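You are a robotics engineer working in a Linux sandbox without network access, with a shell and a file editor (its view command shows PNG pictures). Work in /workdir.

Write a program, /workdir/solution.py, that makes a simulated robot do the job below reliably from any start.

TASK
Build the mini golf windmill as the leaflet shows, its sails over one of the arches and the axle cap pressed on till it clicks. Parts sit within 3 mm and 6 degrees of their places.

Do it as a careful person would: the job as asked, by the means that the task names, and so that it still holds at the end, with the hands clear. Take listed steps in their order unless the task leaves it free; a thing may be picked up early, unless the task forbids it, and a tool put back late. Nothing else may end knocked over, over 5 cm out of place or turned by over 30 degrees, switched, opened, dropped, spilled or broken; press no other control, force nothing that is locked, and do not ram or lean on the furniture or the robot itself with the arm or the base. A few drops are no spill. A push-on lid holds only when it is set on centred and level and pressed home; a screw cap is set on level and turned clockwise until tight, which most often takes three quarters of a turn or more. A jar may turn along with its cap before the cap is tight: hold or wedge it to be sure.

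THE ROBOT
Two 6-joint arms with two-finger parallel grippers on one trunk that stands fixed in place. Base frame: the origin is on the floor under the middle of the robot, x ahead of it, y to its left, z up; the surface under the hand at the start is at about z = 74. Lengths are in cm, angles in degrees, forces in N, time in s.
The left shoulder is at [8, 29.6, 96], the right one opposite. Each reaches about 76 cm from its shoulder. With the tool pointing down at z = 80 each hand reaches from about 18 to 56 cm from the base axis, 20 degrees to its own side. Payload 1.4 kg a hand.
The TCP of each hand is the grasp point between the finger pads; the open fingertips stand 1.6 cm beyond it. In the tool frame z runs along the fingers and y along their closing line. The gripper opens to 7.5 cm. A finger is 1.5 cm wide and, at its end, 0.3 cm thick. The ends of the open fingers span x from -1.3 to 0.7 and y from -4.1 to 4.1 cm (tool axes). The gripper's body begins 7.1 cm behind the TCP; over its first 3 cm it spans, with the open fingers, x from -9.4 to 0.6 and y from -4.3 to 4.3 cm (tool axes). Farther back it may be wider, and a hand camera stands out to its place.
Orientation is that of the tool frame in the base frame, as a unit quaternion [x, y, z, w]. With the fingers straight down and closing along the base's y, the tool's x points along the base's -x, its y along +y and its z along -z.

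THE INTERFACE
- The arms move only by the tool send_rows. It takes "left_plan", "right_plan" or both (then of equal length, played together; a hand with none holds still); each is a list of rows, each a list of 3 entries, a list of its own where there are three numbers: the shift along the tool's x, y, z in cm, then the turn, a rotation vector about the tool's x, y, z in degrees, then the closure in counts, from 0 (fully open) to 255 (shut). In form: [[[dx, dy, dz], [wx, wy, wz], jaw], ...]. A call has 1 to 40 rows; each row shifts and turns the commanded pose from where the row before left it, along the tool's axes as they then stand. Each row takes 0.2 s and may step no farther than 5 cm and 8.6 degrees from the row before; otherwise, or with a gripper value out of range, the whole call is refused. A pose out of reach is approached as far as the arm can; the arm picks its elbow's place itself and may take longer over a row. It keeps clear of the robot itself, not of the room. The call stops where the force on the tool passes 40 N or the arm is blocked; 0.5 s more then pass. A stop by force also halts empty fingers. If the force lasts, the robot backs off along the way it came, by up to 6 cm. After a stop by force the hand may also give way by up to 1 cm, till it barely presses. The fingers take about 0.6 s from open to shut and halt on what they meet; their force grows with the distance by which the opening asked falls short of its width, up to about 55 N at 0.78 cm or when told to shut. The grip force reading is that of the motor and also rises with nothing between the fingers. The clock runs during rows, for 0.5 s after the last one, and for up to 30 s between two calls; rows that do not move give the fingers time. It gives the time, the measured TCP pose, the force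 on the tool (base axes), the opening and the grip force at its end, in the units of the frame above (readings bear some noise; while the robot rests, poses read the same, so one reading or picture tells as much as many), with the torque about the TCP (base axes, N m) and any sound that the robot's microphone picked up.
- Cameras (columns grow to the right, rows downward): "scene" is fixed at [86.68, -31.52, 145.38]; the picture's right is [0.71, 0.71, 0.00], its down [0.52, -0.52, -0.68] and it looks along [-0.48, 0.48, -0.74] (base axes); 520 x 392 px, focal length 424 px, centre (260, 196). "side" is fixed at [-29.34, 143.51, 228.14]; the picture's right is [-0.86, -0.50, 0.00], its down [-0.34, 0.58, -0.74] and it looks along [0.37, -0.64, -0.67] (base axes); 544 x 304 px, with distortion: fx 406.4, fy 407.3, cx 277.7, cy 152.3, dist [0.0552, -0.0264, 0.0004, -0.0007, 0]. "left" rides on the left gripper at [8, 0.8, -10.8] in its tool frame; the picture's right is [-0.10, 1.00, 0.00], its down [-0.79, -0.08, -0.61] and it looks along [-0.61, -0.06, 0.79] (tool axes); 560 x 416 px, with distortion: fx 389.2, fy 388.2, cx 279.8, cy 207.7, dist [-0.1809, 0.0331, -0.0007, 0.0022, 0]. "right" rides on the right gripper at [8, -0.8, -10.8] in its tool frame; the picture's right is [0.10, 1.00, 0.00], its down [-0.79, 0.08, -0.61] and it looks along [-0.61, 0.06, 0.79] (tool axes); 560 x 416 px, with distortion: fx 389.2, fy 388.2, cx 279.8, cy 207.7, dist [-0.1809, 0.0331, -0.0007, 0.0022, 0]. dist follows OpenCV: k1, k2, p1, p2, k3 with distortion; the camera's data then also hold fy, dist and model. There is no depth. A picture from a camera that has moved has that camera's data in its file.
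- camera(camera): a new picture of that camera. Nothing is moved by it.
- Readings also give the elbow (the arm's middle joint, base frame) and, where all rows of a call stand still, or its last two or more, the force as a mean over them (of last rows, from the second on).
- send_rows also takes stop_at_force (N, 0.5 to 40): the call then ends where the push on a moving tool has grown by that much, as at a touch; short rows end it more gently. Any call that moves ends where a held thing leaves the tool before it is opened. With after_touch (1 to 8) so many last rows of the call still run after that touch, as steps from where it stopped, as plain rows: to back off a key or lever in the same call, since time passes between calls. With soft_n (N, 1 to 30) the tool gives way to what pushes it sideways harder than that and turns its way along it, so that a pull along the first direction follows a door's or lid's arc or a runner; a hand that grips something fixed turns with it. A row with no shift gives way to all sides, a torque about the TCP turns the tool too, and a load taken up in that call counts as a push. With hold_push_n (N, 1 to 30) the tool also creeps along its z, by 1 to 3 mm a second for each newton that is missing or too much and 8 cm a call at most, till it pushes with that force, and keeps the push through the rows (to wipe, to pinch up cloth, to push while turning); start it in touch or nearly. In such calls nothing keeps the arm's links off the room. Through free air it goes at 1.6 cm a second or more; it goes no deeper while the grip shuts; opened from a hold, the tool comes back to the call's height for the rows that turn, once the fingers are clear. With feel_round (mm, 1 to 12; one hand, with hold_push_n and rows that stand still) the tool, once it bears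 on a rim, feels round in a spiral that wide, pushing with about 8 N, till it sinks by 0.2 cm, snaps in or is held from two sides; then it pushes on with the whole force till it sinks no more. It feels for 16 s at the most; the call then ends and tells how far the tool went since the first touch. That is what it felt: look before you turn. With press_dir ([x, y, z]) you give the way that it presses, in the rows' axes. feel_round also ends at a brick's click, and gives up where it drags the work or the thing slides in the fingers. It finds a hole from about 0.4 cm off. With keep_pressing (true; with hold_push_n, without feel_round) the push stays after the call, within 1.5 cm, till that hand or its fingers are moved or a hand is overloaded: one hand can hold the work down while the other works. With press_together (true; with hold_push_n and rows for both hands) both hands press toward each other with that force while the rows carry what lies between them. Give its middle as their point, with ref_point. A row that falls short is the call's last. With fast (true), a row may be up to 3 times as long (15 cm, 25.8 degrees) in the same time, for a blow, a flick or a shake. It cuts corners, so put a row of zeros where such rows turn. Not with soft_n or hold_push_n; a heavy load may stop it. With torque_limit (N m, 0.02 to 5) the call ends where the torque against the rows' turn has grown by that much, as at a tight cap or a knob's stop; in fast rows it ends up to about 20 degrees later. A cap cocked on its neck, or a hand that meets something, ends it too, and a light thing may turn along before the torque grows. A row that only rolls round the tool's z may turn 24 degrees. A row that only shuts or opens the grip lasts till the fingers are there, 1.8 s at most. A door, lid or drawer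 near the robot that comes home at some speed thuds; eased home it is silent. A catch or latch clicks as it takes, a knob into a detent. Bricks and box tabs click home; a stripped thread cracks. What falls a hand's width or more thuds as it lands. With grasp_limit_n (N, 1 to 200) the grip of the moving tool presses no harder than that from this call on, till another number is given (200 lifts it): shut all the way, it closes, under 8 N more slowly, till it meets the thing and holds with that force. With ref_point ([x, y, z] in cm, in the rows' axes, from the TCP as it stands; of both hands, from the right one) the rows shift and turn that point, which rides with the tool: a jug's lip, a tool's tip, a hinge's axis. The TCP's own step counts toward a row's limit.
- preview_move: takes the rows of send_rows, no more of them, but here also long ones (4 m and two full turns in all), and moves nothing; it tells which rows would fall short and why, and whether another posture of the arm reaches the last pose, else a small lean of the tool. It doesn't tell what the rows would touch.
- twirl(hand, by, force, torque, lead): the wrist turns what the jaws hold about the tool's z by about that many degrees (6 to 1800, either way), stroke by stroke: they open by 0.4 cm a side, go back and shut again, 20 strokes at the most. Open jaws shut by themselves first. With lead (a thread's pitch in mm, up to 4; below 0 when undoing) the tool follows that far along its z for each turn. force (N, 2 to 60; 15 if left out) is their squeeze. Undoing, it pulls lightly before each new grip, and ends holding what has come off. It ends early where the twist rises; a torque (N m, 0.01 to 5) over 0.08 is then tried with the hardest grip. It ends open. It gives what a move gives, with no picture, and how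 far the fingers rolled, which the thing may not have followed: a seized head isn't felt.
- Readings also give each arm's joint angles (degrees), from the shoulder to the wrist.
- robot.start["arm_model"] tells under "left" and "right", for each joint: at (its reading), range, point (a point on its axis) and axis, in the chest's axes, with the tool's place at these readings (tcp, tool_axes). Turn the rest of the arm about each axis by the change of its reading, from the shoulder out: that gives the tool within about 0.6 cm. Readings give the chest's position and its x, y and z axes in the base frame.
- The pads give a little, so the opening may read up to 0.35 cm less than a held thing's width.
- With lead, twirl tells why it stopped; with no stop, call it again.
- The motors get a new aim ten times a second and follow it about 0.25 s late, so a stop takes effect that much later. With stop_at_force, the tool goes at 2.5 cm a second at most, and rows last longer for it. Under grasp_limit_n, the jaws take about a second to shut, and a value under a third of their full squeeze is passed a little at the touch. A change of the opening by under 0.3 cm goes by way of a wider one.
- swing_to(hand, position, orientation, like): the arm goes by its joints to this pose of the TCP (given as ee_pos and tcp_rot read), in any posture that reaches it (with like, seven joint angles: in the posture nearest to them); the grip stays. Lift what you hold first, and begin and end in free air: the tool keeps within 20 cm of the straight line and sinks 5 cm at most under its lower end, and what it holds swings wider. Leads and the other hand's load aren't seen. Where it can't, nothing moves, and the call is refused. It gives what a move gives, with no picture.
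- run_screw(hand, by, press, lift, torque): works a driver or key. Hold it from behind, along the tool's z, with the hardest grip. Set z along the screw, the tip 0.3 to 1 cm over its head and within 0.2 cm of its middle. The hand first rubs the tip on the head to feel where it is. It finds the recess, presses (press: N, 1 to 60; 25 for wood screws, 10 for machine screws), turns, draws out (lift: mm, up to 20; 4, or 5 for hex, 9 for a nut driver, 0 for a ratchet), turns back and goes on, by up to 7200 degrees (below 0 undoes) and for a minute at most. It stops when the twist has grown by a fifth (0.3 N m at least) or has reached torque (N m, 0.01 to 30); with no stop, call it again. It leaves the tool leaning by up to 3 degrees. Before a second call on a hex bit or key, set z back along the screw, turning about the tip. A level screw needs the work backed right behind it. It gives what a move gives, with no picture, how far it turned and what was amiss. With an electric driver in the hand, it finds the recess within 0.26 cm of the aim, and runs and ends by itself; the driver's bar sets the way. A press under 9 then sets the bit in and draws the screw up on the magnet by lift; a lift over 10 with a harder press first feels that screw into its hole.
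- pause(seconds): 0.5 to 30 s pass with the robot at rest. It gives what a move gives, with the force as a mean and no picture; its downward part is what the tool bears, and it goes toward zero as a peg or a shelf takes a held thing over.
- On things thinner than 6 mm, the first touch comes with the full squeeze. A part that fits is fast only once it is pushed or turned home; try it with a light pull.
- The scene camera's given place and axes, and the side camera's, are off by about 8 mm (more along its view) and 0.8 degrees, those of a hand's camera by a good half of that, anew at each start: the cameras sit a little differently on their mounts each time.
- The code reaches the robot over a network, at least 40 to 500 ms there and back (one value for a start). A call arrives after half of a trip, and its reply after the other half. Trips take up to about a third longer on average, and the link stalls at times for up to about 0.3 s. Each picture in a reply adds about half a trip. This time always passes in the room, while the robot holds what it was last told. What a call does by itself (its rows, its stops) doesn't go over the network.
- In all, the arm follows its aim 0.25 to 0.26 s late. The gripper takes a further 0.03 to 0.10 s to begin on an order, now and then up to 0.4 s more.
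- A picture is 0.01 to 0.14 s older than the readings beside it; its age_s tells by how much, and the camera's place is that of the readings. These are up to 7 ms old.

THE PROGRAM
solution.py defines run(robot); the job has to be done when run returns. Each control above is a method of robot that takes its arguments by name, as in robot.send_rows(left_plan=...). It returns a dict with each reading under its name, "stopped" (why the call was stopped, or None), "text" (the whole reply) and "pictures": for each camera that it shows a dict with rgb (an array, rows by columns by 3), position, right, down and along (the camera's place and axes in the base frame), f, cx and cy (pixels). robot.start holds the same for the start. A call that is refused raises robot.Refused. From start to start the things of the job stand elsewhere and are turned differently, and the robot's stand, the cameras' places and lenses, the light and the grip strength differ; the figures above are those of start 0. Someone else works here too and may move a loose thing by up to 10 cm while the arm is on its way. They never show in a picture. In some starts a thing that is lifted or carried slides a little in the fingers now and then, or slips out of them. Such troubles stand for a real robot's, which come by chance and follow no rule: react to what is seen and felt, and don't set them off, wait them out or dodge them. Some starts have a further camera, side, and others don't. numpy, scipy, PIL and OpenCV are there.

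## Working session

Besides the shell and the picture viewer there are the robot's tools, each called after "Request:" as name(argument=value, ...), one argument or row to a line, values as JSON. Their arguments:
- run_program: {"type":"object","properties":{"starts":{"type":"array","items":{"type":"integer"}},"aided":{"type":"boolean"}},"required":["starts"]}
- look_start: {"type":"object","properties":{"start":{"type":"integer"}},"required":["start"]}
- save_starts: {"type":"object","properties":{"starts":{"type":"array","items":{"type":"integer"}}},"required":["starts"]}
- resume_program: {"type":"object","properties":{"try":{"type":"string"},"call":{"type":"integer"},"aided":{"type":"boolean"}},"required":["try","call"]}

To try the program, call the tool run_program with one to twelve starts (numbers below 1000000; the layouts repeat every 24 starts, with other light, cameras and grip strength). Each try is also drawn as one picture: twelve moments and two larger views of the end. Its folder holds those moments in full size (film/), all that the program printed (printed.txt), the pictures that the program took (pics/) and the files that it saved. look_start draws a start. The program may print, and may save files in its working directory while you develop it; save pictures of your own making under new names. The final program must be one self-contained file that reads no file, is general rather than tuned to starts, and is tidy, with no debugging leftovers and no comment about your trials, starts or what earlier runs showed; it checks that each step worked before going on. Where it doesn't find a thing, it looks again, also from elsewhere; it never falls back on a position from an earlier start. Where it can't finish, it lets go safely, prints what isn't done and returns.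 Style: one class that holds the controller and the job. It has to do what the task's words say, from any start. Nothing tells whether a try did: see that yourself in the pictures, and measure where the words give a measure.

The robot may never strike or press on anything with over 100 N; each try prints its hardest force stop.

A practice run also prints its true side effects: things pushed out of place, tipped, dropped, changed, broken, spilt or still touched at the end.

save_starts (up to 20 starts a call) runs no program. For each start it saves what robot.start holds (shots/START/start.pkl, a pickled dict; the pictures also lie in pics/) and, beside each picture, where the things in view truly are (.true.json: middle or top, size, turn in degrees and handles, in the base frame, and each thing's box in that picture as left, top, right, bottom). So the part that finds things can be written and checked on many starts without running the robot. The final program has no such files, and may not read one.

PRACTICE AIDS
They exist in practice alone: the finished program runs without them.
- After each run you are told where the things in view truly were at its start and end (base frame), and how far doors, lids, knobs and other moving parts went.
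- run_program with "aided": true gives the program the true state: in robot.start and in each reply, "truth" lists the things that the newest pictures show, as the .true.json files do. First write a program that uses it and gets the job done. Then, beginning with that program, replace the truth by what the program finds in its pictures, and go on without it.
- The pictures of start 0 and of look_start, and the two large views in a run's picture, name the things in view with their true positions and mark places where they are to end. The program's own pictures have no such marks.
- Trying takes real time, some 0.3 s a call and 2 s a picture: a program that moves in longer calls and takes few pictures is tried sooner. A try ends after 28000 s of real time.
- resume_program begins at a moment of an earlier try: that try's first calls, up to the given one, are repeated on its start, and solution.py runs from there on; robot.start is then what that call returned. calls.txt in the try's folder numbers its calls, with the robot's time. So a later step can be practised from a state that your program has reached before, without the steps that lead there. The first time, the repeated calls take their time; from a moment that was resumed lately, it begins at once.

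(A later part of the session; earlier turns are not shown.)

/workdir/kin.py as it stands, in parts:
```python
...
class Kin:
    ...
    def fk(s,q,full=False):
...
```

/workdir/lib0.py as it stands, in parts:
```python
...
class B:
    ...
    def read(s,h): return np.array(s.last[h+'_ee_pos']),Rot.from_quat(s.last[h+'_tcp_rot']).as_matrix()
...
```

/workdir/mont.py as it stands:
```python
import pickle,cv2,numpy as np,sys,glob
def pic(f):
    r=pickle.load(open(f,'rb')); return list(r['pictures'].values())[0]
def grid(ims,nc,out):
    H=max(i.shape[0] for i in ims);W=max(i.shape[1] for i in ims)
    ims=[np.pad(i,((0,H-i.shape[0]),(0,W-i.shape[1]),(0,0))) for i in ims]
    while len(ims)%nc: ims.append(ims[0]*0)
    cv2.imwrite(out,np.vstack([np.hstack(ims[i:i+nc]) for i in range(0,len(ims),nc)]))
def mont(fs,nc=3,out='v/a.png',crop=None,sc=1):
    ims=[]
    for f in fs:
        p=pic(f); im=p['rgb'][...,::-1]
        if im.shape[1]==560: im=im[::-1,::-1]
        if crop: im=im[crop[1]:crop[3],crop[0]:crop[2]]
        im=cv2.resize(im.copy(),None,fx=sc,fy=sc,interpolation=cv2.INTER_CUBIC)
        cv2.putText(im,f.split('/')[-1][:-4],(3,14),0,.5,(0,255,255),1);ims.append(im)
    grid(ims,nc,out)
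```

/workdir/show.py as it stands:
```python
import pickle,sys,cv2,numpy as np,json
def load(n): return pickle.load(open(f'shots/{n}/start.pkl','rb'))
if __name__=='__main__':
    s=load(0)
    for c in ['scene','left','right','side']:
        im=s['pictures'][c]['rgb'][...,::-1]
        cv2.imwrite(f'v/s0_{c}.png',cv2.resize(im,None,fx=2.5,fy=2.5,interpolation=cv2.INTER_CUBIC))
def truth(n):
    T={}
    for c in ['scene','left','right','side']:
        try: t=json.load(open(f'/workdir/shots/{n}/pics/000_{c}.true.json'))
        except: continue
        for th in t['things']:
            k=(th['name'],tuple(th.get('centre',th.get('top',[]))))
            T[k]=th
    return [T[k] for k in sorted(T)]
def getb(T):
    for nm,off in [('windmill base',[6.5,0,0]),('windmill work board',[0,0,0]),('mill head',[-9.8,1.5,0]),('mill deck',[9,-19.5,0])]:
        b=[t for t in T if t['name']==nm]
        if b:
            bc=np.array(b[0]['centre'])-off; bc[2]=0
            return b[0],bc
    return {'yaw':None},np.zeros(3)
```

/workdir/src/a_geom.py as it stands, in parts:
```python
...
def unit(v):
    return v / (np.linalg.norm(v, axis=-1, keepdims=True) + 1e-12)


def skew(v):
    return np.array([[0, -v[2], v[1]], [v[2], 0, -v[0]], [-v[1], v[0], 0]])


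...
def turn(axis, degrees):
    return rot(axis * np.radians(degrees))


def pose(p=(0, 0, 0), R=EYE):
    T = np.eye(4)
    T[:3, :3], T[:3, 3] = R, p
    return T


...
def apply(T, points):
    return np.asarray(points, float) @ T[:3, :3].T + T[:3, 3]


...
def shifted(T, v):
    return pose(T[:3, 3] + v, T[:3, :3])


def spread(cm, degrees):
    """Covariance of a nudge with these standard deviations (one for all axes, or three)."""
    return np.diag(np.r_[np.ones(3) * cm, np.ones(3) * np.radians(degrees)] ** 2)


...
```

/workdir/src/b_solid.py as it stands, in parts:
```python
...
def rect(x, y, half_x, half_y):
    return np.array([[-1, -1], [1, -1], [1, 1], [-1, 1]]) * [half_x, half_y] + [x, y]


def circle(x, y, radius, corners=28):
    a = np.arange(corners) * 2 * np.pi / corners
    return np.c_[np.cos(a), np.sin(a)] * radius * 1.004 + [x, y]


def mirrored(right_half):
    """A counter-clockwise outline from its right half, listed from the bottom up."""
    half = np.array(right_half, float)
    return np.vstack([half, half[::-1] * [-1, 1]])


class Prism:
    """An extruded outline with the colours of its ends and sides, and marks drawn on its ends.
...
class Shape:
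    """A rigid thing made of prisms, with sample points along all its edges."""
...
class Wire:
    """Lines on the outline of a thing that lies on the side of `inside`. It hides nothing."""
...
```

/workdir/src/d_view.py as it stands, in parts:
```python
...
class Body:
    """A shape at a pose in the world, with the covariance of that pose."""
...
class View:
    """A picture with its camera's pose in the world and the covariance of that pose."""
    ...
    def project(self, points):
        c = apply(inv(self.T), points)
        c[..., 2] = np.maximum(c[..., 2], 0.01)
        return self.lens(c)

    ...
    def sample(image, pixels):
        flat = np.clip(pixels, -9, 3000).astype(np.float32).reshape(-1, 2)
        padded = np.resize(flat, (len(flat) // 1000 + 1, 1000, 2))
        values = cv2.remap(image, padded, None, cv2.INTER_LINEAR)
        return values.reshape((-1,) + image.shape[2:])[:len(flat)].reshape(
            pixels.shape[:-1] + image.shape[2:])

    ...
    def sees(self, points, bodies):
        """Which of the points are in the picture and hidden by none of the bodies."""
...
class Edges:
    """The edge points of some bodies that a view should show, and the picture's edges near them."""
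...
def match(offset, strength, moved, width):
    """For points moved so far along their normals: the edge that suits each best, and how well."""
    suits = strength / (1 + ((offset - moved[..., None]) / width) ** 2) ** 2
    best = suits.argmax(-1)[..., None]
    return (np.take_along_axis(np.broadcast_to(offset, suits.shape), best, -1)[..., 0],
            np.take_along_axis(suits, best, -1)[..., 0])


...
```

View /workdir/v/a.png

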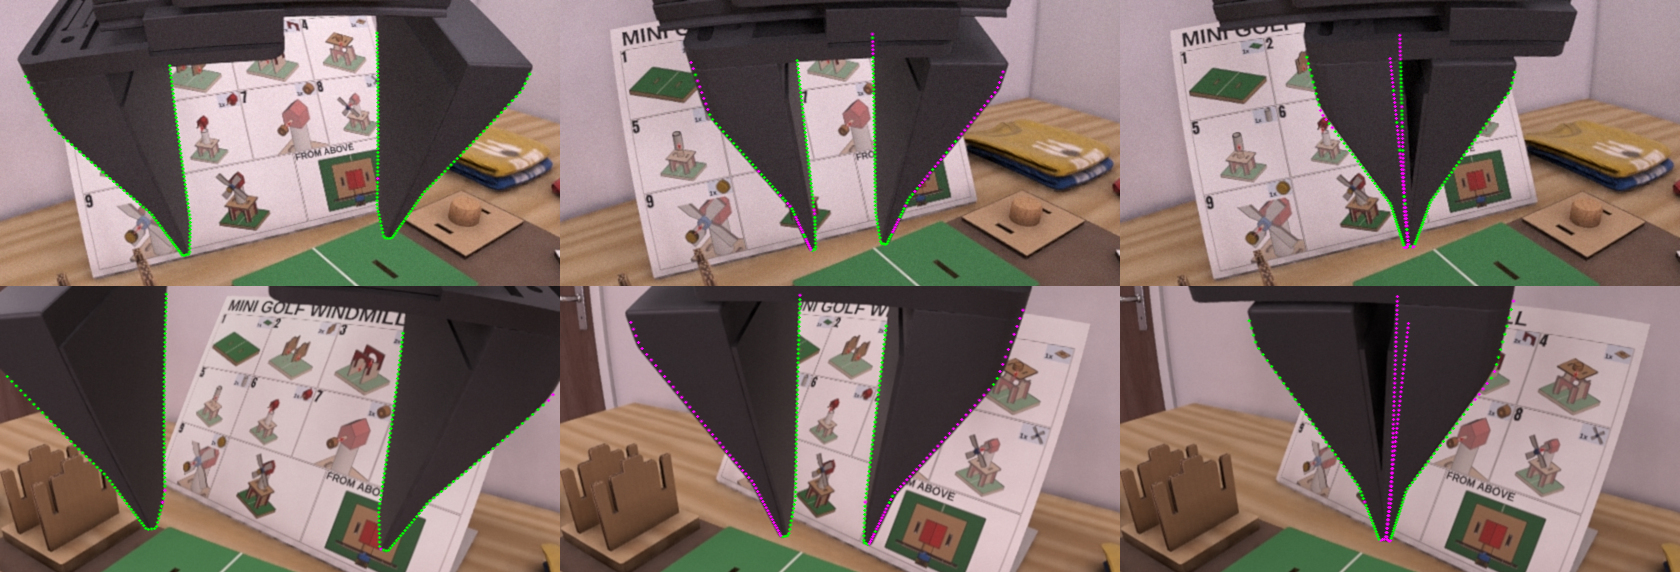

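```bash
cd /workdir && cat > src/c_parts.py <<'E'
# ---------------------------------------------------------------- the kit and the hands

BOARD_HALF, BOARD_TOP = np.array([15.0, 27.0]), 0.6
MILL = np.array([6.5, 0.0, 2.4])  # the middle of the base's top
WALL_HEIGHT, WALL_Y, ARCH_X = 7.5, 3.8, 3.2
AXLE_Z, AXLE_ROOT, AXLE_TIP = 2.0, -2.5, -7.1  # in the head's frame


def block(x, y, half_x, half_y, top):
    outline = mirrored([[half_x - 0.25, -half_y], [half_x, 0.25 - half_y], [half_x, half_y - 0.25],
                        [half_x - 0.25, half_y]])
    return Prism(outline + [x, y], BOARD_TOP, top, "z", "wood", smooth=True)


def ring(radius, bore, low, high, colour, inside="hole"):
    marks = [(circle(0, 0, bore, 16 if bore < 1 else 28), inside, end) for end in (-1, 1)]
    return Prism(circle(0, 0, radius), low, high, "z", colour, marks=marks, smooth=True)


def make_shapes():
    green_marks = [(rect(MILL[0], y, 1.6, 0.33), "hole", 1) for y in (-WALL_Y, WALL_Y)]
    green_marks.append((rect(MILL[0], 0, 6.99, 0.15), "any", 1))
    deck_marks = [(rect(0, y, 1.25, 0.37), "hole", end) for y in (-WALL_Y, WALL_Y) for end in (-1, 1)]
    plain = mirrored([[1.35, -1.1], [1.55, -0.9], [1.55, 0], [4.8, 0], [4.8, 7.5], [3.75, 7.5],
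                      [3.55, 7.3], [3.55, 3.75], [2.85, 3.75], [2.85, 7.3], [2.65, 7.5], [1.2, 7.5],
                      [1.2, 8.5], [1.0, 8.7]])
    bow = [[2.5 * np.sin(a), 3.2 + 2.5 * np.cos(a)] for a in np.radians([0.1, 30, 60, 90])]
    arch = mirrored(bow + [[2.5, 0], [3.25, 0], [3.45, 0.2], [3.45, 3.78], [4.15, 3.78], [4.15, 0.2],
                           [4.35, 0], [5.4, 0], [5.4, 7.48]])
    blade = np.array([[0.73, -0.73], [8.25, -0.73], [8.25, 2.42], [3.4, 2.04], [1.0, 0.73]])
    sails = np.vstack([blade @ turn(Z, a)[:2, :2].T for a in (0, 90, 180, 270)])
    gable = [[-2.48, 0], [2.48, 0], [2.48, 3.55], [0, 5.6], [-2.48, 3.55]]
    return {
        "fixture": Shape([Prism(rect(0, 0, *BOARD_HALF), 0, BOARD_TOP, "z", "board"),
                          Prism(rect(MILL[0], 0, 7, 9.5), BOARD_TOP, MILL[2], "z", "green", "wood",
                                green_marks),
                          block(8, 20, 5.5, 6, 2.2), block(-7.5, 20, 5.5, 6.2, 2.6),
                          block(-7.5, 1.5, 2.8, 2.8, 3.1)], 0.5),
        "plain wall": Shape([Prism(plain, -0.3, 0.3, "y", "card", "flute")]),
        "arched wall": Shape([Prism(arch, -0.3, 0.3, "x", "red", "flute")]),
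        "deck": Shape([Prism(rect(0, 0, 5, 6), 0, 0.6, "z", "card", "flute", deck_marks),
                       Prism(circle(0, 0, 1.89), 0.6, 2.4, "z", "cork", smooth=True, rims=(-1,)),
                       Prism(circle(0, 0, 1.65), 2.75, 2.8, "z", "cork", smooth=True, rims=(1,))]),
        "tube": Shape([ring(2.25, 1.93, -4.5, 4.5, "grey", "any")]),
        "head": Shape([Prism(gable, AXLE_ROOT, 2.5, "x", "red"),
                       Prism(circle(0, AXLE_Z, 0.4, 12), AXLE_TIP + 0.1, AXLE_ROOT, "x", "wood",
                             smooth=True),
                       Prism(circle(0, 0, 1.89), -1.6, 0, "z", "cork", smooth=True, rims=())], 0.3),
        "spacer": Shape([ring(1.2, 0.43, 0, 1.6, "cork")], 0.25),
        "sails": Shape([Prism(sails, 0, 0.6, "z", "white", "flute"), ring(1.4, 0.44, 0.6, 1.8, "blue")]),
        "cap": Shape([Prism(circle(0, 0, 1.4), 0, 1.3, "z", "yellow", smooth=True)], 0.25),
    }


SHAPES = make_shapes()

# The fingers' outlines as the hand's camera sees them, in the tool frame, y counted from the pad.
FINGER_TIP = [[-0.71, -0.03, 1.12], [0.55, 0.03, 1.54], [0.86, 0.16, 1.15], [0.89, 0.62, -1.56]]
FINGER_LINES = (np.array([[-5.24, 0.23, -4.04]] + FINGER_TIP + [[0.91, 2.31, -5.66]]),
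                np.array([[-4.71, 0.19, -3.36]] + FINGER_TIP + [[0.82, 2.23, -5.22]]))


def finger_shape(side, width):
    return Shape([Wire((line + Y * width / 2) * [1, s, 1], np.array([-0.3, s * (0.5 + width / 2), -3]),
                       "finger", unit(X - Z)) for line, s in zip(FINGER_LINES, (-side, side))], 0.15)


def hand_hulls(width):
    """Corners of the convex pieces of a gripper, in the tool frame."""
    tip = np.array(FINGER_TIP + [[-2.9, 0.05, -1.4], [0.8, 0, -1.56], [-2.6, 0.6, -1.4]])
    root = np.array([[-2.9, 0.05, -1.4], [0.8, 0, -1.56], [0.89, 0.62, -1.56], [0.9, 2.35, -5.4],
                     [0.9, 2.4, -7.1], [0.9, 0.2, -7.1], [-7.8, 0.2, -7.1], [-7.8, 2.4, -7.1]])
    body = np.array(list(itertools.product([-9.4, 0.9], [-6, 6], [-10.1, -6.2])))
    return [(piece + Y * width / 2) * [1, s, 1] for s in (1, -1) for piece in (tip, root)] + [body]


E
cat > dev.py <<'E'
import pickle,glob,time,sys,os
for f in sorted(glob.glob('/workdir/src/*.py'),key=lambda f:f.replace('a2_','a~')): exec(compile(open(f).read(),f,'exec'))
from mont import grid,pic
from show import load,truth,getb
np.set_printoptions(precision=2,suppress=True,linewidth=170)
def draw(v,bodies,sc=2,crop=None,others=()):
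    im=cv2.resize((v.rgb[...,::-1]*(.6+.4*v.free[...,None])).astype(np.uint8),None,fx=sc,fy=sc,interpolation=cv2.INTER_CUBIC)
    e=Edges(v,bodies,others,3); a,s=match(e.offset,e.strength,np.zeros(len(e.points)),1.5)
    for p,k in zip(e.pixels,s):
        cv2.circle(im,tuple((((p+.5)*sc-.5)*16).astype(int)),14 if sc>1.2 else 8,(0,255,0) if k>.15 else (255,0,255),-1,cv2.LINE_AA,4)
    if crop=='auto' and len(e.pixels):
        lo=np.maximum(e.pixels.min(0)-12,0);hi=e.pixels.max(0)+12; crop=[*lo,*hi]
    if crop and crop!='auto': c=(np.array(crop)*sc).astype(int); im=im[c[1]:c[3],c[0]:c[2]]
    return im[::-1,::-1].copy() if v.size[0]==560 else im
def rectify(v,o,u,w,ur,wr,res=40):
    a=np.arange(ur[0],ur[1],1/res);b=np.arange(wr[1],wr[0],-1/res)
    P=np.array(o,float)+a[None,:,None]*u+b[:,None,None]*w
    im=np.clip(v.sample(v.rgb,v.project(P))*1.4,0,255).astype(np.uint8)[...,::-1].copy()
    for i in range(int(np.ceil(ur[0])),int(ur[1])+1):
        for j in range(int(np.ceil(wr[0])),int(wr[1])+1):
            cv2.circle(im,(round((i-ur[0])*res),round((wr[1]-j)*res)),3 if i==0 and j==0 else 1,(255,255,0),-1)
    return im
def dg(d): return np.r_[d[:3],np.degrees(d[3:])]
E
cat > t4.py <<'E'
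exec(open('dev.py').read())
G,XT,XT0=pickle.load(open('fing.pkl','rb'))
S=SHAPES
B=[Body(n,S[n],pose(p)) for n,p in [('fixture',[0,0,0]),('plain wall',[8,17,2.2]),('plain wall',[8,23,2.2]),('arched wall',[-10.5,20,1]),('arched wall',[-4.5,20,1]),('head',[-7.5,1.5,3.1])]]
out={}
for n in(9,7,12):
    O,st=pickle.load(open(f'runs/005_start{n}/start.pkl','rb'))
    for h in('left','right'):
        Xc=XT[2*n+(h=='right')];X0=XT0[2*n+(h=='right')];L=[];sc=[]
        for f in sorted(glob.glob(f'runs/005_start{n}/p_{h}*.pkl')):
            r=pickle.load(open(f,'rb'));v=View(r['pictures'][h]);tool=shifted(v.told,-O)@inv(X0)
            v.T=Xc;m=np.zeros(v.free.shape,np.uint8)
            for hl in hand_hulls(0): cv2.fillConvexPoly(m,cv2.convexHull(v.project(hl).astype(np.int32)),1)
            v.tones[...,:2]-=np.median(v.tones[m>0],0)[:2]-[0,.05]
            v.free=1-cv2.dilate(m,np.ones((7,7))).astype(np.float32)
            v.T=tool@Xc;v.cov=spread(.7,3);s,a=fit(v,[v],B,[]);sc.append('%d/%d'%(s*100,a))
            if s>.7 and a>120: L.append((np.array(r['last'][h+'_joint angles'])[[0,1,3,4,5,6]],tool,v.T,v.cov))
        print(n,h,*sc);out[n,h]=(O,st,Xc,L)
pickle.dump(out,open('cal.pkl','wb'))
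E
python3 t4.py
cat > t5.py <<'E'
exec(open('dev.py').read())
from kin import Kin
D=pickle.load(open('cal.pkl','rb'))
def feats(K,q,c):
    p,R,J,P=K.fk(q,True);A=J[3:].T;Jc=np.vstack([np.cross(A,c-P).T,A.T])
    ms=[((P[1]+P[2])/2,1.4,1),((P[2]+P[3])/2,1.0,2),(P[3]*.3+P[4]*.7,.45,3),(P[5],.4,4),(p+R@[-4.3,0,-9],.7,5)]
    tau=np.array([sum(A[i]@np.cross(x-P[i],[0,0,-9.81*m])/100 for x,m,l in ms if l>=i) for i in range(6)])
    return Jc,tau
for name in ['off','off+base','off+base+comp','off+base+comp+lash']:
  print(name)
  for (n,h),(O,st,Xc,L) in D.items():
    K=Kin(st,h);Fs=[];ys=[];Ws=[];Ms=[]
    for q,tool,T,cov in L:
        C=tool@Xc;c=C[:3,3]+O;Jc,tau=feats(K,q,c)
        Jb=np.block([[EYE,-skew(c-K.P[0])],[0*EYE,EYE]]);Jx=np.kron(np.eye(2),C[:3,:3])
        F=[Jc*np.radians(2),Jx*np.r_[[.1]*3,[.005]*3],Jb*np.r_[[.3]*3,[.01]*3]*('base' in name),Jc*tau*np.radians(.3)*('comp' in name),Jc*np.tanh(tau/.1)*np.radians(.5)*('lash' in name)]
        Fs.append(np.hstack(F));ys.append(gap(T,C));Ws.append(np.linalg.inv(cov+spread(.05,.15)));Ms.append(np.block([[EYE,-skew(tool[:3,3]-C[:3,3])],[0*EYE,EYE]]))
    H=np.eye(30)+sum(F.T@W@F for F,W in zip(Fs,Ws));x=np.linalg.solve(H,sum(F.T@W@y for F,W,y in zip(Fs,Ws,ys)))
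    r=np.array([dg(M@(y-F@x)) for F,y,M in zip(Fs,ys,Ms)])
    print(' ',n,h[0],len(L),np.sqrt((r**2).mean(0)),'off',(x[:6]*2).round(1),*(['comp',x[19:24]*.3] if 'comp' in name else []),*(['lash',x[25:]*.5] if 'lash' in name else []), *(['tcp',np.mean([M@y for M,y in zip(Ms,ys)],0)[:3]] if name=='off' else []),*(['base',x[12:15]*.3,x[15:18]*.57] if name=='off+base' else []))
E
python3 t5.py
```

```text
9 left 91/707 90/498 88/623 83/421 88/761 89/653 89/810 90/713 91/576 84/400 83/403 81/380 81/387 85/635
9 right 86/446 94/400 87/427 88/636 88/487 85/580 95/317 86/458 83/220 87/542 88/473 97/131 96/190 97/186
7 left 92/598 94/749 92/729 92/657 95/295 94/240 93/801 93/804 91/579 91/644 91/772 82/317 92/541 96/644
7 right 87/182 83/595 88/618 85/435 95/313 92/540 95/612 81/565 90/441 96/746 96/798 90/703 81/357 97/681
12 left 85/489 96/272 86/278 96/477 91/723 95/633 99/521 92/695 95/484 86/286 98/159 95/360 89/357 88/448
12 right 82/387 98/310 83/503 97/448 90/122 90/502 95/549 86/434 89/581 84/457 90/376 87/377 86/587 79/343
off
  9 l 14 [0.15 0.17 0.16 0.28 0.19 0.19] off [-0.1  0.7 -0.9  1.7 -0.1 -4.2] tcp [ 0.23  0.02 -0.27]
  9 r 14 [0.05 0.1  0.08 0.19 0.13 0.14] off [ 0.  -0.   0.3 -0.4 -0.2 -1.4] tcp [ 0.01 -0.02 -0.04]
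  7 l 14 [0.05 0.1  0.1  0.16 0.14 0.22] off [-0.4  0.2  0.   0.5 -0.3  0.5] tcp [-0.05  0.11 -0.13]
  7 r 14 [0.05 0.07 0.08 0.21 0.1  0.09] off [ 0.5 -0.4  0.8 -0.8  1.3  1.1] tcp [-0.04 -0.01 -0.02]
  12 l 14 [0.15 0.16 0.18 0.24 0.25 0.18] off [ 1.4 -1.4  2.3 -3.1  2.4  0.7] tcp [ 0.09 -0.41 -0.02]
  12 r 14 [0.23 0.11 0.1  0.25 0.32 0.18] off [-1.2  0.6  0.1  1.  -0.8  4.2] tcp [-0.21 -0.5  -0.2 ]
off+base
  9 l 14 [0.06 0.07 0.04 0.1  0.14 0.12] off [-0.2  0.3  0.4  1.5 -0.6 -4.2] base [ 0.64 -0.23 -0.15] [ 0.38 -0.82  0.02]
  9 r 14 [0.04 0.1  0.04 0.15 0.13 0.13] off [-0.   0.   0.4 -0.3 -0.5 -1.4] base [ 0.08 -0.   -0.12] [-0.23 -0.39 -0.  ]
  7 l 14 [0.04 0.09 0.05 0.09 0.12 0.13] off [-0.3  0.7  0.2  0.3 -0.9  0.8] base [0.14 0.18 0.11] [ 0.33 -0.7   0.02]
  7 r 14 [0.04 0.07 0.04 0.11 0.09 0.09] off [ 0.3  0.3  1.  -1.   1.1  1. ] base [0.04 0.05 0.02] [-0.06 -0.91  0.03]
  12 l 14 [0.05 0.07 0.06 0.14 0.13 0.15] off [ 0.5  0.1  0.8 -2.6  2.2 -0.3] base [-0.7  -0.27  0.16] [ 0.21 -0.72 -0.04]
  12 r 14 [0.08 0.05 0.04 0.1  0.16 0.15] off [-0.3  1.  -0.   1.1 -1.5  5.3] base [ 0.57 -0.67 -0.12] [-0.32 -1.04 -0.03]
off+base+comp
  9 l 14 [0.05 0.07 0.04 0.1  0.13 0.12] off [-0.2  0.1 -0.   1.6 -0.6 -4.2] comp [0.02 0.05 0.2  0.07 0.  ]
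  9 r 14 [0.03 0.1  0.04 0.13 0.09 0.13] off [-0.1 -0.1  0.3 -0.1 -0.5 -1.5] comp [ 0.02 -0.04  0.41  0.2   0.  ]
  7 l 14 [0.04 0.08 0.03 0.09 0.09 0.13] off [-0.3 -0.1  1.2  0.5 -0.9  0.8] comp [ 0.05 -0.19  0.32 -0.01 -0.  ]
  7 r 14 [0.04 0.07 0.04 0.1  0.08 0.09] off [ 0.3  0.2 -0.4 -1.   1.2  0.9] comp [0.01 0.23 0.04 0.26 0.  ]
  12 l 14 [0.05 0.07 0.06 0.13 0.13 0.15] off [ 0.6 -0.1  0.3 -2.9  2.3 -0.3] comp [ 0.03  0.14  0.23 -0.09  0.  ]
  12 r 14 [0.08 0.06 0.03 0.08 0.11 0.15] off [-0.4  0.8 -0.9  0.9 -1.3  5.2] comp [0.03 0.18 0.32 0.11 0.  ]
off+base+comp+lash
  9 l 14 [0.05 0.07 0.04 0.09 0.11 0.12] off [-0.2  0.1  0.1  1.3 -0.6 -4.2] comp [ 0.02  0.04  0.11  0.   -0.  ] lash [ 0.01  0.01  0.34  0.07 -0.02]
  9 r 14 [0.03 0.1  0.04 0.12 0.08 0.13] off [-0.1 -0.1  0.2 -0.3 -0.5 -1.5] comp [ 0.03 -0.02  0.29  0.05  0.  ] lash [-0.01  0.02  0.24  0.14  0.01]
  7 l 14 [0.04 0.08 0.03 0.09 0.09 0.13] off [-0.3 -0.   1.1  0.5 -0.9  0.8] comp [ 0.05 -0.2   0.33 -0.04 -0.  ] lash [-0.    0.07  0.03  0.03 -0.02]
  7 r 14 [0.04 0.06 0.04 0.1  0.07 0.08] off [ 0.3  0.3 -0.4 -0.9  1.2  0.9] comp [0.02 0.24 0.07 0.15 0.  ] lash [ 0.02 -0.02 -0.01  0.12  0.04]
  12 l 14 [0.04 0.07 0.05 0.11 0.13 0.14] off [ 0.6 -0.1  0.9 -3.1  2.3 -0.2] comp [ 0.03  0.04 -0.04 -0.06  0.  ] lash [-0.01  0.06  0.28 -0.01  0.03]
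  12 r 14 [0.07 0.06 0.03 0.09 0.12 0.14] off [-0.4  0.7 -0.6  0.8 -1.3  5.2] comp [0.03 0.17 0.17 0.1  0.  ] lash [ 0.05 -0.04  0.18  0.06  0.01]
```

```bash
cd /workdir
python3 - <<'E'
exec(open('dev.py').read())
from kin import Kin
for n in(9,7,12):
    L=pickle.load(open(f'runs/005_start{n}/log.pkl','rb'));O,st=pickle.load(open(f'runs/005_start{n}/start.pkl','rb'))
    for h in('left','right'):
        K=Kin(st,h);E=[];T=[]
        for t,hh,qs,r in L:
            if hh==h and t=='sweep':
                q=np.array(r[h+'_joint angles'])[Kin.IDX];J=K.fk(q,True)[2]
                E.append(q-qs[-1]);T.append(J.T@np.r_[np.array(r[h+'_wrist_force'])/100,r[h+'_torque']])
        E=np.radians(E);T=np.array(T)
        print(n,h,T.std(0)/E.std(0),np.array([np.corrcoef(E[:,i],T[:,i])[0,1] for i in range(6)]))
# colour statistics and scene overlay
S=SHAPES
def scene(n):
    T=truth(n);O=getb(T)[1]+[0,0,74]
    B=[Body(k,S[k],pose(p)) for k,p in [('fixture',[0,0,0]),('plain wall',[8,17,2.2]),('plain wall',[8,23,2.2]),('arched wall',[-10.5,20,1]),('arched wall',[-4.5,20,1]),('head',[-7.5,1.5,3.1])]]
    for t in T:
        for nm,k,dz,dy in[('mill deck','deck',1.4,90),('sail cross','sails',.9,45),('tower tube','tube',0,0),('cork spacer','spacer',.8,0),('yellow axle cap','cap',.62,0)]:
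            if t['name']==nm and t['tilt']==0: B.append(Body(k,S[k],pose(t['centre']-O-Z*dz,turn(Z,t['yaw']+dy))))
    return O,B
ims=[]
for n in(4,12,22):
    O,B=scene(n);s=load(n);v=View(s['pictures']['scene']);v.T=shifted(v.told,-O);v.cov=spread(.9,.7);print(fit(v,[v],B,[]))
    im=cv2.resize(np.clip(v.rgb[...,::-1]*1.5,0,255).astype(np.uint8),None,fx=2,fy=2,interpolation=cv2.INTER_CUBIC)
    P=lambda p:(v.project(np.array(p,float)-O)*2+.5).astype(np.int32)
    for h in('left','right'):
        K=Kin(s,h);p,R,J,Q=K.fk(np.array(s[h+'_joint angles'])[Kin.IDX],True);T=pose(p,R)
        for hl in hand_hulls(7.5): cv2.polylines(im,[cv2.convexHull(P(apply(T,hl)))],True,(0,255,255),1)
        cv2.polylines(im,[P(Q)],False,(0,255,0),1)
        for c in list(Q)+[apply(T,[8,0,-10.8])]: cv2.circle(im,tuple(P(c)),int(2*3*v.focal[0]/np.linalg.norm(c-O-v.T[:3,3])),(255,255,0),1)
    for z in(85,79): cv2.polylines(im,[P(np.c_[rect(3,0,13,42),[z]*4])],True,(255,0,255),1)
    ims.append(im[:700,:600] if n!=12 else im[:700,420:1040])
grid(ims,3,'v/a.png')
E
```

```text
9 left [119.89  55.03 175.86  67.24  12.09   7.88] [ 0.4  -0.37  0.58 -0.89 -0.34  0.85]
9 right [ 88.71  59.78 153.15  59.7   12.1    6.22] [ 0.47 -0.55  0.63 -0.86 -0.39  0.82]
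7 left [115.1   80.43 226.44  97.02  11.33   7.36] [ 0.55 -0.26  0.25 -0.79 -0.2   0.84]
7 right [ 75.81  88.95 188.01  71.72   9.67   4.22] [ 0.16 -0.61  0.59 -0.84  0.07  0.66]
12 left [ 74.92  81.97 163.36  48.37  14.64   7.88] [ 0.38 -0.67  0.68 -0.79 -0.75  0.81]
12 right [ 71.08 104.98 232.03  70.93  10.84   8.94] [ 0.6  -0.6   0.3  -0.88 -0.58  0.83]
(np.float64(0.9828596843110441), np.float64(636.0964718458066))
(np.float64(0.9190068012901216), np.float64(559.0010825898629))
(np.float64(0.9619518303438542), np.float64(684.5207288715441))
```

View /workdir/v/a.png

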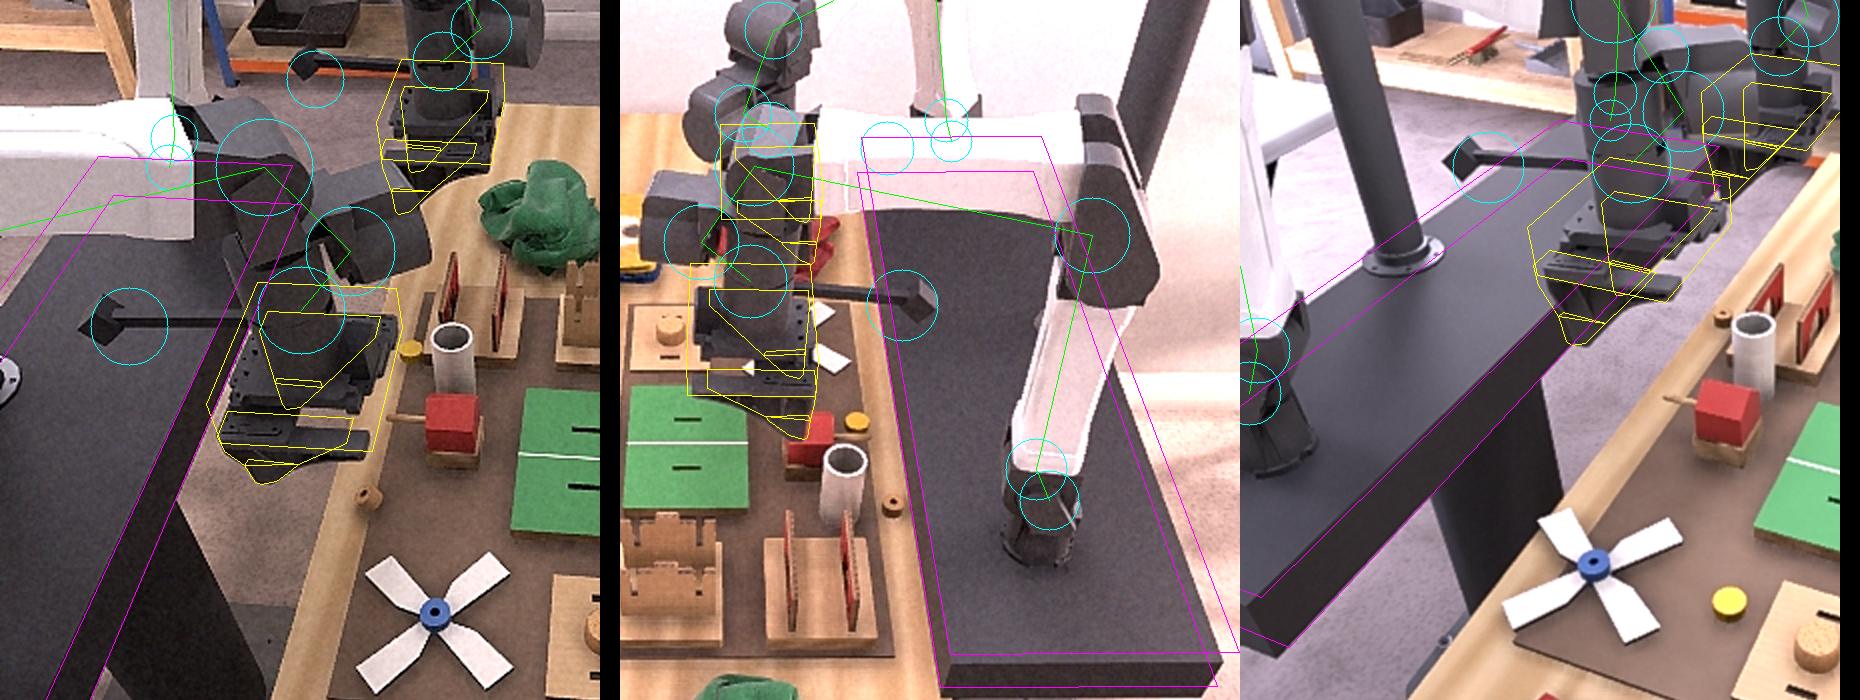

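```bash
cd /workdir && cat > t6.py <<'E'
exec(open('dev.py').read())
G,XT,XT0=pickle.load(open('fing.pkl','rb'))
S=SHAPES
def scene(n):
    T=truth(n);O=getb(T)[1]+[0,0,74]
    B=[Body(k,S[k],pose(p)) for k,p in [('fixture',[0,0,0]),('plain wall',[8,17,2.2]),('plain wall',[8,23,2.2]),('arched wall',[-10.5,20,1]),('arched wall',[-4.5,20,1]),('head',[-7.5,1.5,3.1])]]
    for t in T:
        for nm,k,dz,dy in[('mill deck','deck',1.4,90),('sail cross','sails',.9,45),('tower tube','tube',0,0),('cork spacer','spacer',.8,0),('yellow axle cap','cap',.62,0)]:
            if t['name']==nm and t['tilt']==0: B.append(Body(k,S[k],pose(t['centre']-O-Z*dz,turn(Z,t['yaw']+dy))))
    return O,B
rng=np.random.default_rng(0)
U=lambda lo,hi:rng.uniform(lo,hi,(150,3))
def cyl(r0,r1,z0,z1):
    u=U([r0,0,z0],[r1,6.28,z1]);return np.c_[u[:,0]*np.cos(u[:,1]),u[:,0]*np.sin(u[:,1]),u[:,2]]
pm=lambda P,a:np.vstack([P,P*a])
SP=[('board','fixture',U([-14,-26,.61],[14,26,.61])),('green','fixture',U([0,-9,2.41],[13,9,2.41])),('table','fixture',pm(U([-14,28,0],[14,30,0]),[1,-1,1])),('rack','fixture',U([-12,15,2.61],[-3,25,2.61])),('rackside','fixture',pm(U([0,9.51,1],[13,9.51,2]),[1,-1,1])),('card','plain wall',pm(U([-2,.31,1],[2,.31,7]),[1,-1,1])),('flute','arched wall',U([0,-5,7.5],[0,5,7.5])),('archred','arched wall',pm(U([.31,-5,6],[.31,5,7]),[-1,1,1])),('headside','head',pm(U([-2,2.5,.5],[2,2.5,3]),[1,-1,1])),('roof','head',pm(U([-2,1.25,4.62],[2,1.25,4.62]),[1,-1,1])),('deck','deck',U([-4.5,-5.5,.61],[4.5,5.5,.61])),('peg','deck',cyl(0,1.3,2.81,2.81)),('pegside','deck',cyl(1.93,1.93,1,2)),('sptop','spacer',cyl(.75,.85,1.61,1.61)),('spside','spacer',cyl(1.23,1.23,.6,1)),('sphole','spacer',cyl(0,.1,1.61,1.61)),('slot','fixture',pm(U([5.5,3.8,2.41],[7.5,3.8,2.41]),[1,-1,1])),('tube','tube',cyl(2.3,2.3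,-4,4)),('tuberim','tube',cyl(2.1,2.1,4.51,4.51)),('tubein','tube',cyl(0,1.2,4.51,4.51)),('white','sails',U([3,0,.61],[7,1.5,.61])),('blue','sails',cyl(.8,1,1.81,1.81)),('blueside','sails',cyl(1.43,1.43,1.1,1.3)),('cap','cap',cyl(0,1,1.31,1.31)),('capside','cap',cyl(1.43,1.43,.5,.8))]
R=[];keep=[]
for n in range(40):
    O,B=scene(n);s=load(n)
    for c in('scene','left','right'):
        v=View(s['pictures'][c]);row={}
        if c=='scene': v.T=shifted(v.told,-O);v.cov=spread(.9,.7)
        else:
            k=2*n+(c=='right');v.T=XT[k];m=np.zeros(v.free.shape,np.uint8)
            for hl in hand_hulls(7.5): cv2.fillConvexPoly(m,cv2.convexHull(v.project(hl).astype(np.int32)),1)
            row['finger']=np.median(v.tones[m>0],0);v.free=1-cv2.dilate(m,np.ones((7,7))).astype(np.float32)
            v.T=shifted(v.told,-O)@inv(XT0[k])@XT[k];v.cov=spread(.7,3)
        sc,a=fit(v,[v],B,[])
        if sc<.75 or a<200: continue
        for nm,k,P in SP:
            for b in B:
                if b.name==k:
                    Q=apply(b.T,P);Q=Q[v.sees(Q,B)]
                    if len(Q)>15: row[nm]=np.median(v.sample(v.tones,v.project(Q)),0)
        if 'board' in row and 'green' in row: R.append(row)
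print(len(R));ref=np.array([(r['board']+r['green'])/2 for r in R]);print('cast sd',ref.std(0),np.abs(ref-ref.mean(0)).max(0));ref-=ref.mean(0)
for nm in [s[0] for s in SP]+['finger']:
    A=np.array([r[nm]-o for r,o in zip(R,ref) if nm in r]);print('%-9s'%nm,len(A),np.median(A,0),np.percentile(A,4,0),np.percentile(A,96,0))
E
python3 t6.py
```

```text
96
cast sd [0.04 0.03 0.14] [0.16 0.12 0.35]
board     96 [ 0.21 -0.09  4.57] [ 0.19 -0.1   4.51] [ 0.22 -0.08  4.61]
green     96 [-0.47 -0.37  4.76] [-0.48 -0.38  4.73] [-0.45 -0.36  4.82]
table     96 [ 0.2  -0.2   5.03] [ 0.18 -0.22  4.92] [ 0.22 -0.19  5.09]
rack      69 [ 0.23 -0.2   4.91] [ 0.21 -0.22  4.78] [ 0.26 -0.18  5.02]
rackside  95 [ 0.17 -0.25  4.23] [-0.13 -0.3   3.98] [ 0.26 -0.21  4.55]
card      91 [ 0.28 -0.26  4.64] [ 0.25 -0.28  4.51] [ 0.3  -0.21  4.83]
flute     66 [ 0.27 -0.16  4.75] [ 0.23 -0.22  4.59] [ 0.32 -0.14  4.86]
archred   68 [ 0.98 -0.11  4.36] [ 0.57 -0.2   4.21] [ 1.08 -0.03  4.75]
headside  91 [ 0.86 -0.06  4.16] [ 0.73 -0.09  3.88] [ 0.95 -0.    4.32]
roof      94 [ 0.88 -0.02  4.7 ] [ 0.7  -0.04  4.61] [0.93 0.01 4.78]
deck      96 [ 0.21 -0.18  5.12] [ 0.18 -0.21  5.07] [ 0.22 -0.16  5.22]
peg       81 [ 0.26 -0.24  5.13] [ 0.2  -0.27  4.59] [ 0.27 -0.21  5.24]
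pegside   89 [ 0.31 -0.27  4.69] [ 0.22 -0.31  4.43] [ 0.33 -0.11  4.85]
sptop     65 [ 0.26 -0.24  5.02] [ 0.21 -0.27  4.81] [ 0.29 -0.2   5.1 ]
spside    64 [ 0.32 -0.28  4.21] [ 0.28 -0.37  3.93] [ 0.37 -0.18  4.48]
sphole    63 [ 0.48 -0.31  3.46] [ 0.27 -0.71  2.85] [ 1.01 -0.07  4.11]
slot      90 [ 0.14 -0.31  3.76] [-0.75 -0.86  3.16] [ 0.25 -0.19  4.17]
tube      65 [ 0.13 -0.02  4.79] [ 0.1  -0.06  4.54] [0.16 0.01 5.01]
tuberim   59 [0.05 0.01 5.45] [-0.01 -0.03  5.29] [0.07 0.04 5.55]
tubein    54 [ 0.08 -0.01  4.21] [ 0.06 -0.03  3.83] [0.1  0.02 4.59]
white     81 [0.05 0.02 5.42] [-0.02 -0.01  4.56] [0.07 0.04 5.49]
blue      79 [-0.24  0.43  4.79] [-0.3   0.33  4.67] [-0.14  0.45  4.88]
blueside  83 [-0.02  0.24  4.4 ] [-0.15  0.15  4.03] [0.03 0.4  4.69]
cap       67 [ 0.23 -0.81  5.06] [ 0.2  -1.06  4.82] [ 0.25 -0.56  5.16]
capside   69 [ 0.3  -0.76  4.21] [ 0.26 -0.94  3.88] [ 0.36 -0.52  4.59]
finger    56 [0.07 0.05 4.26] [0.05 0.02 3.95] [0.09 0.09 4.61]
```

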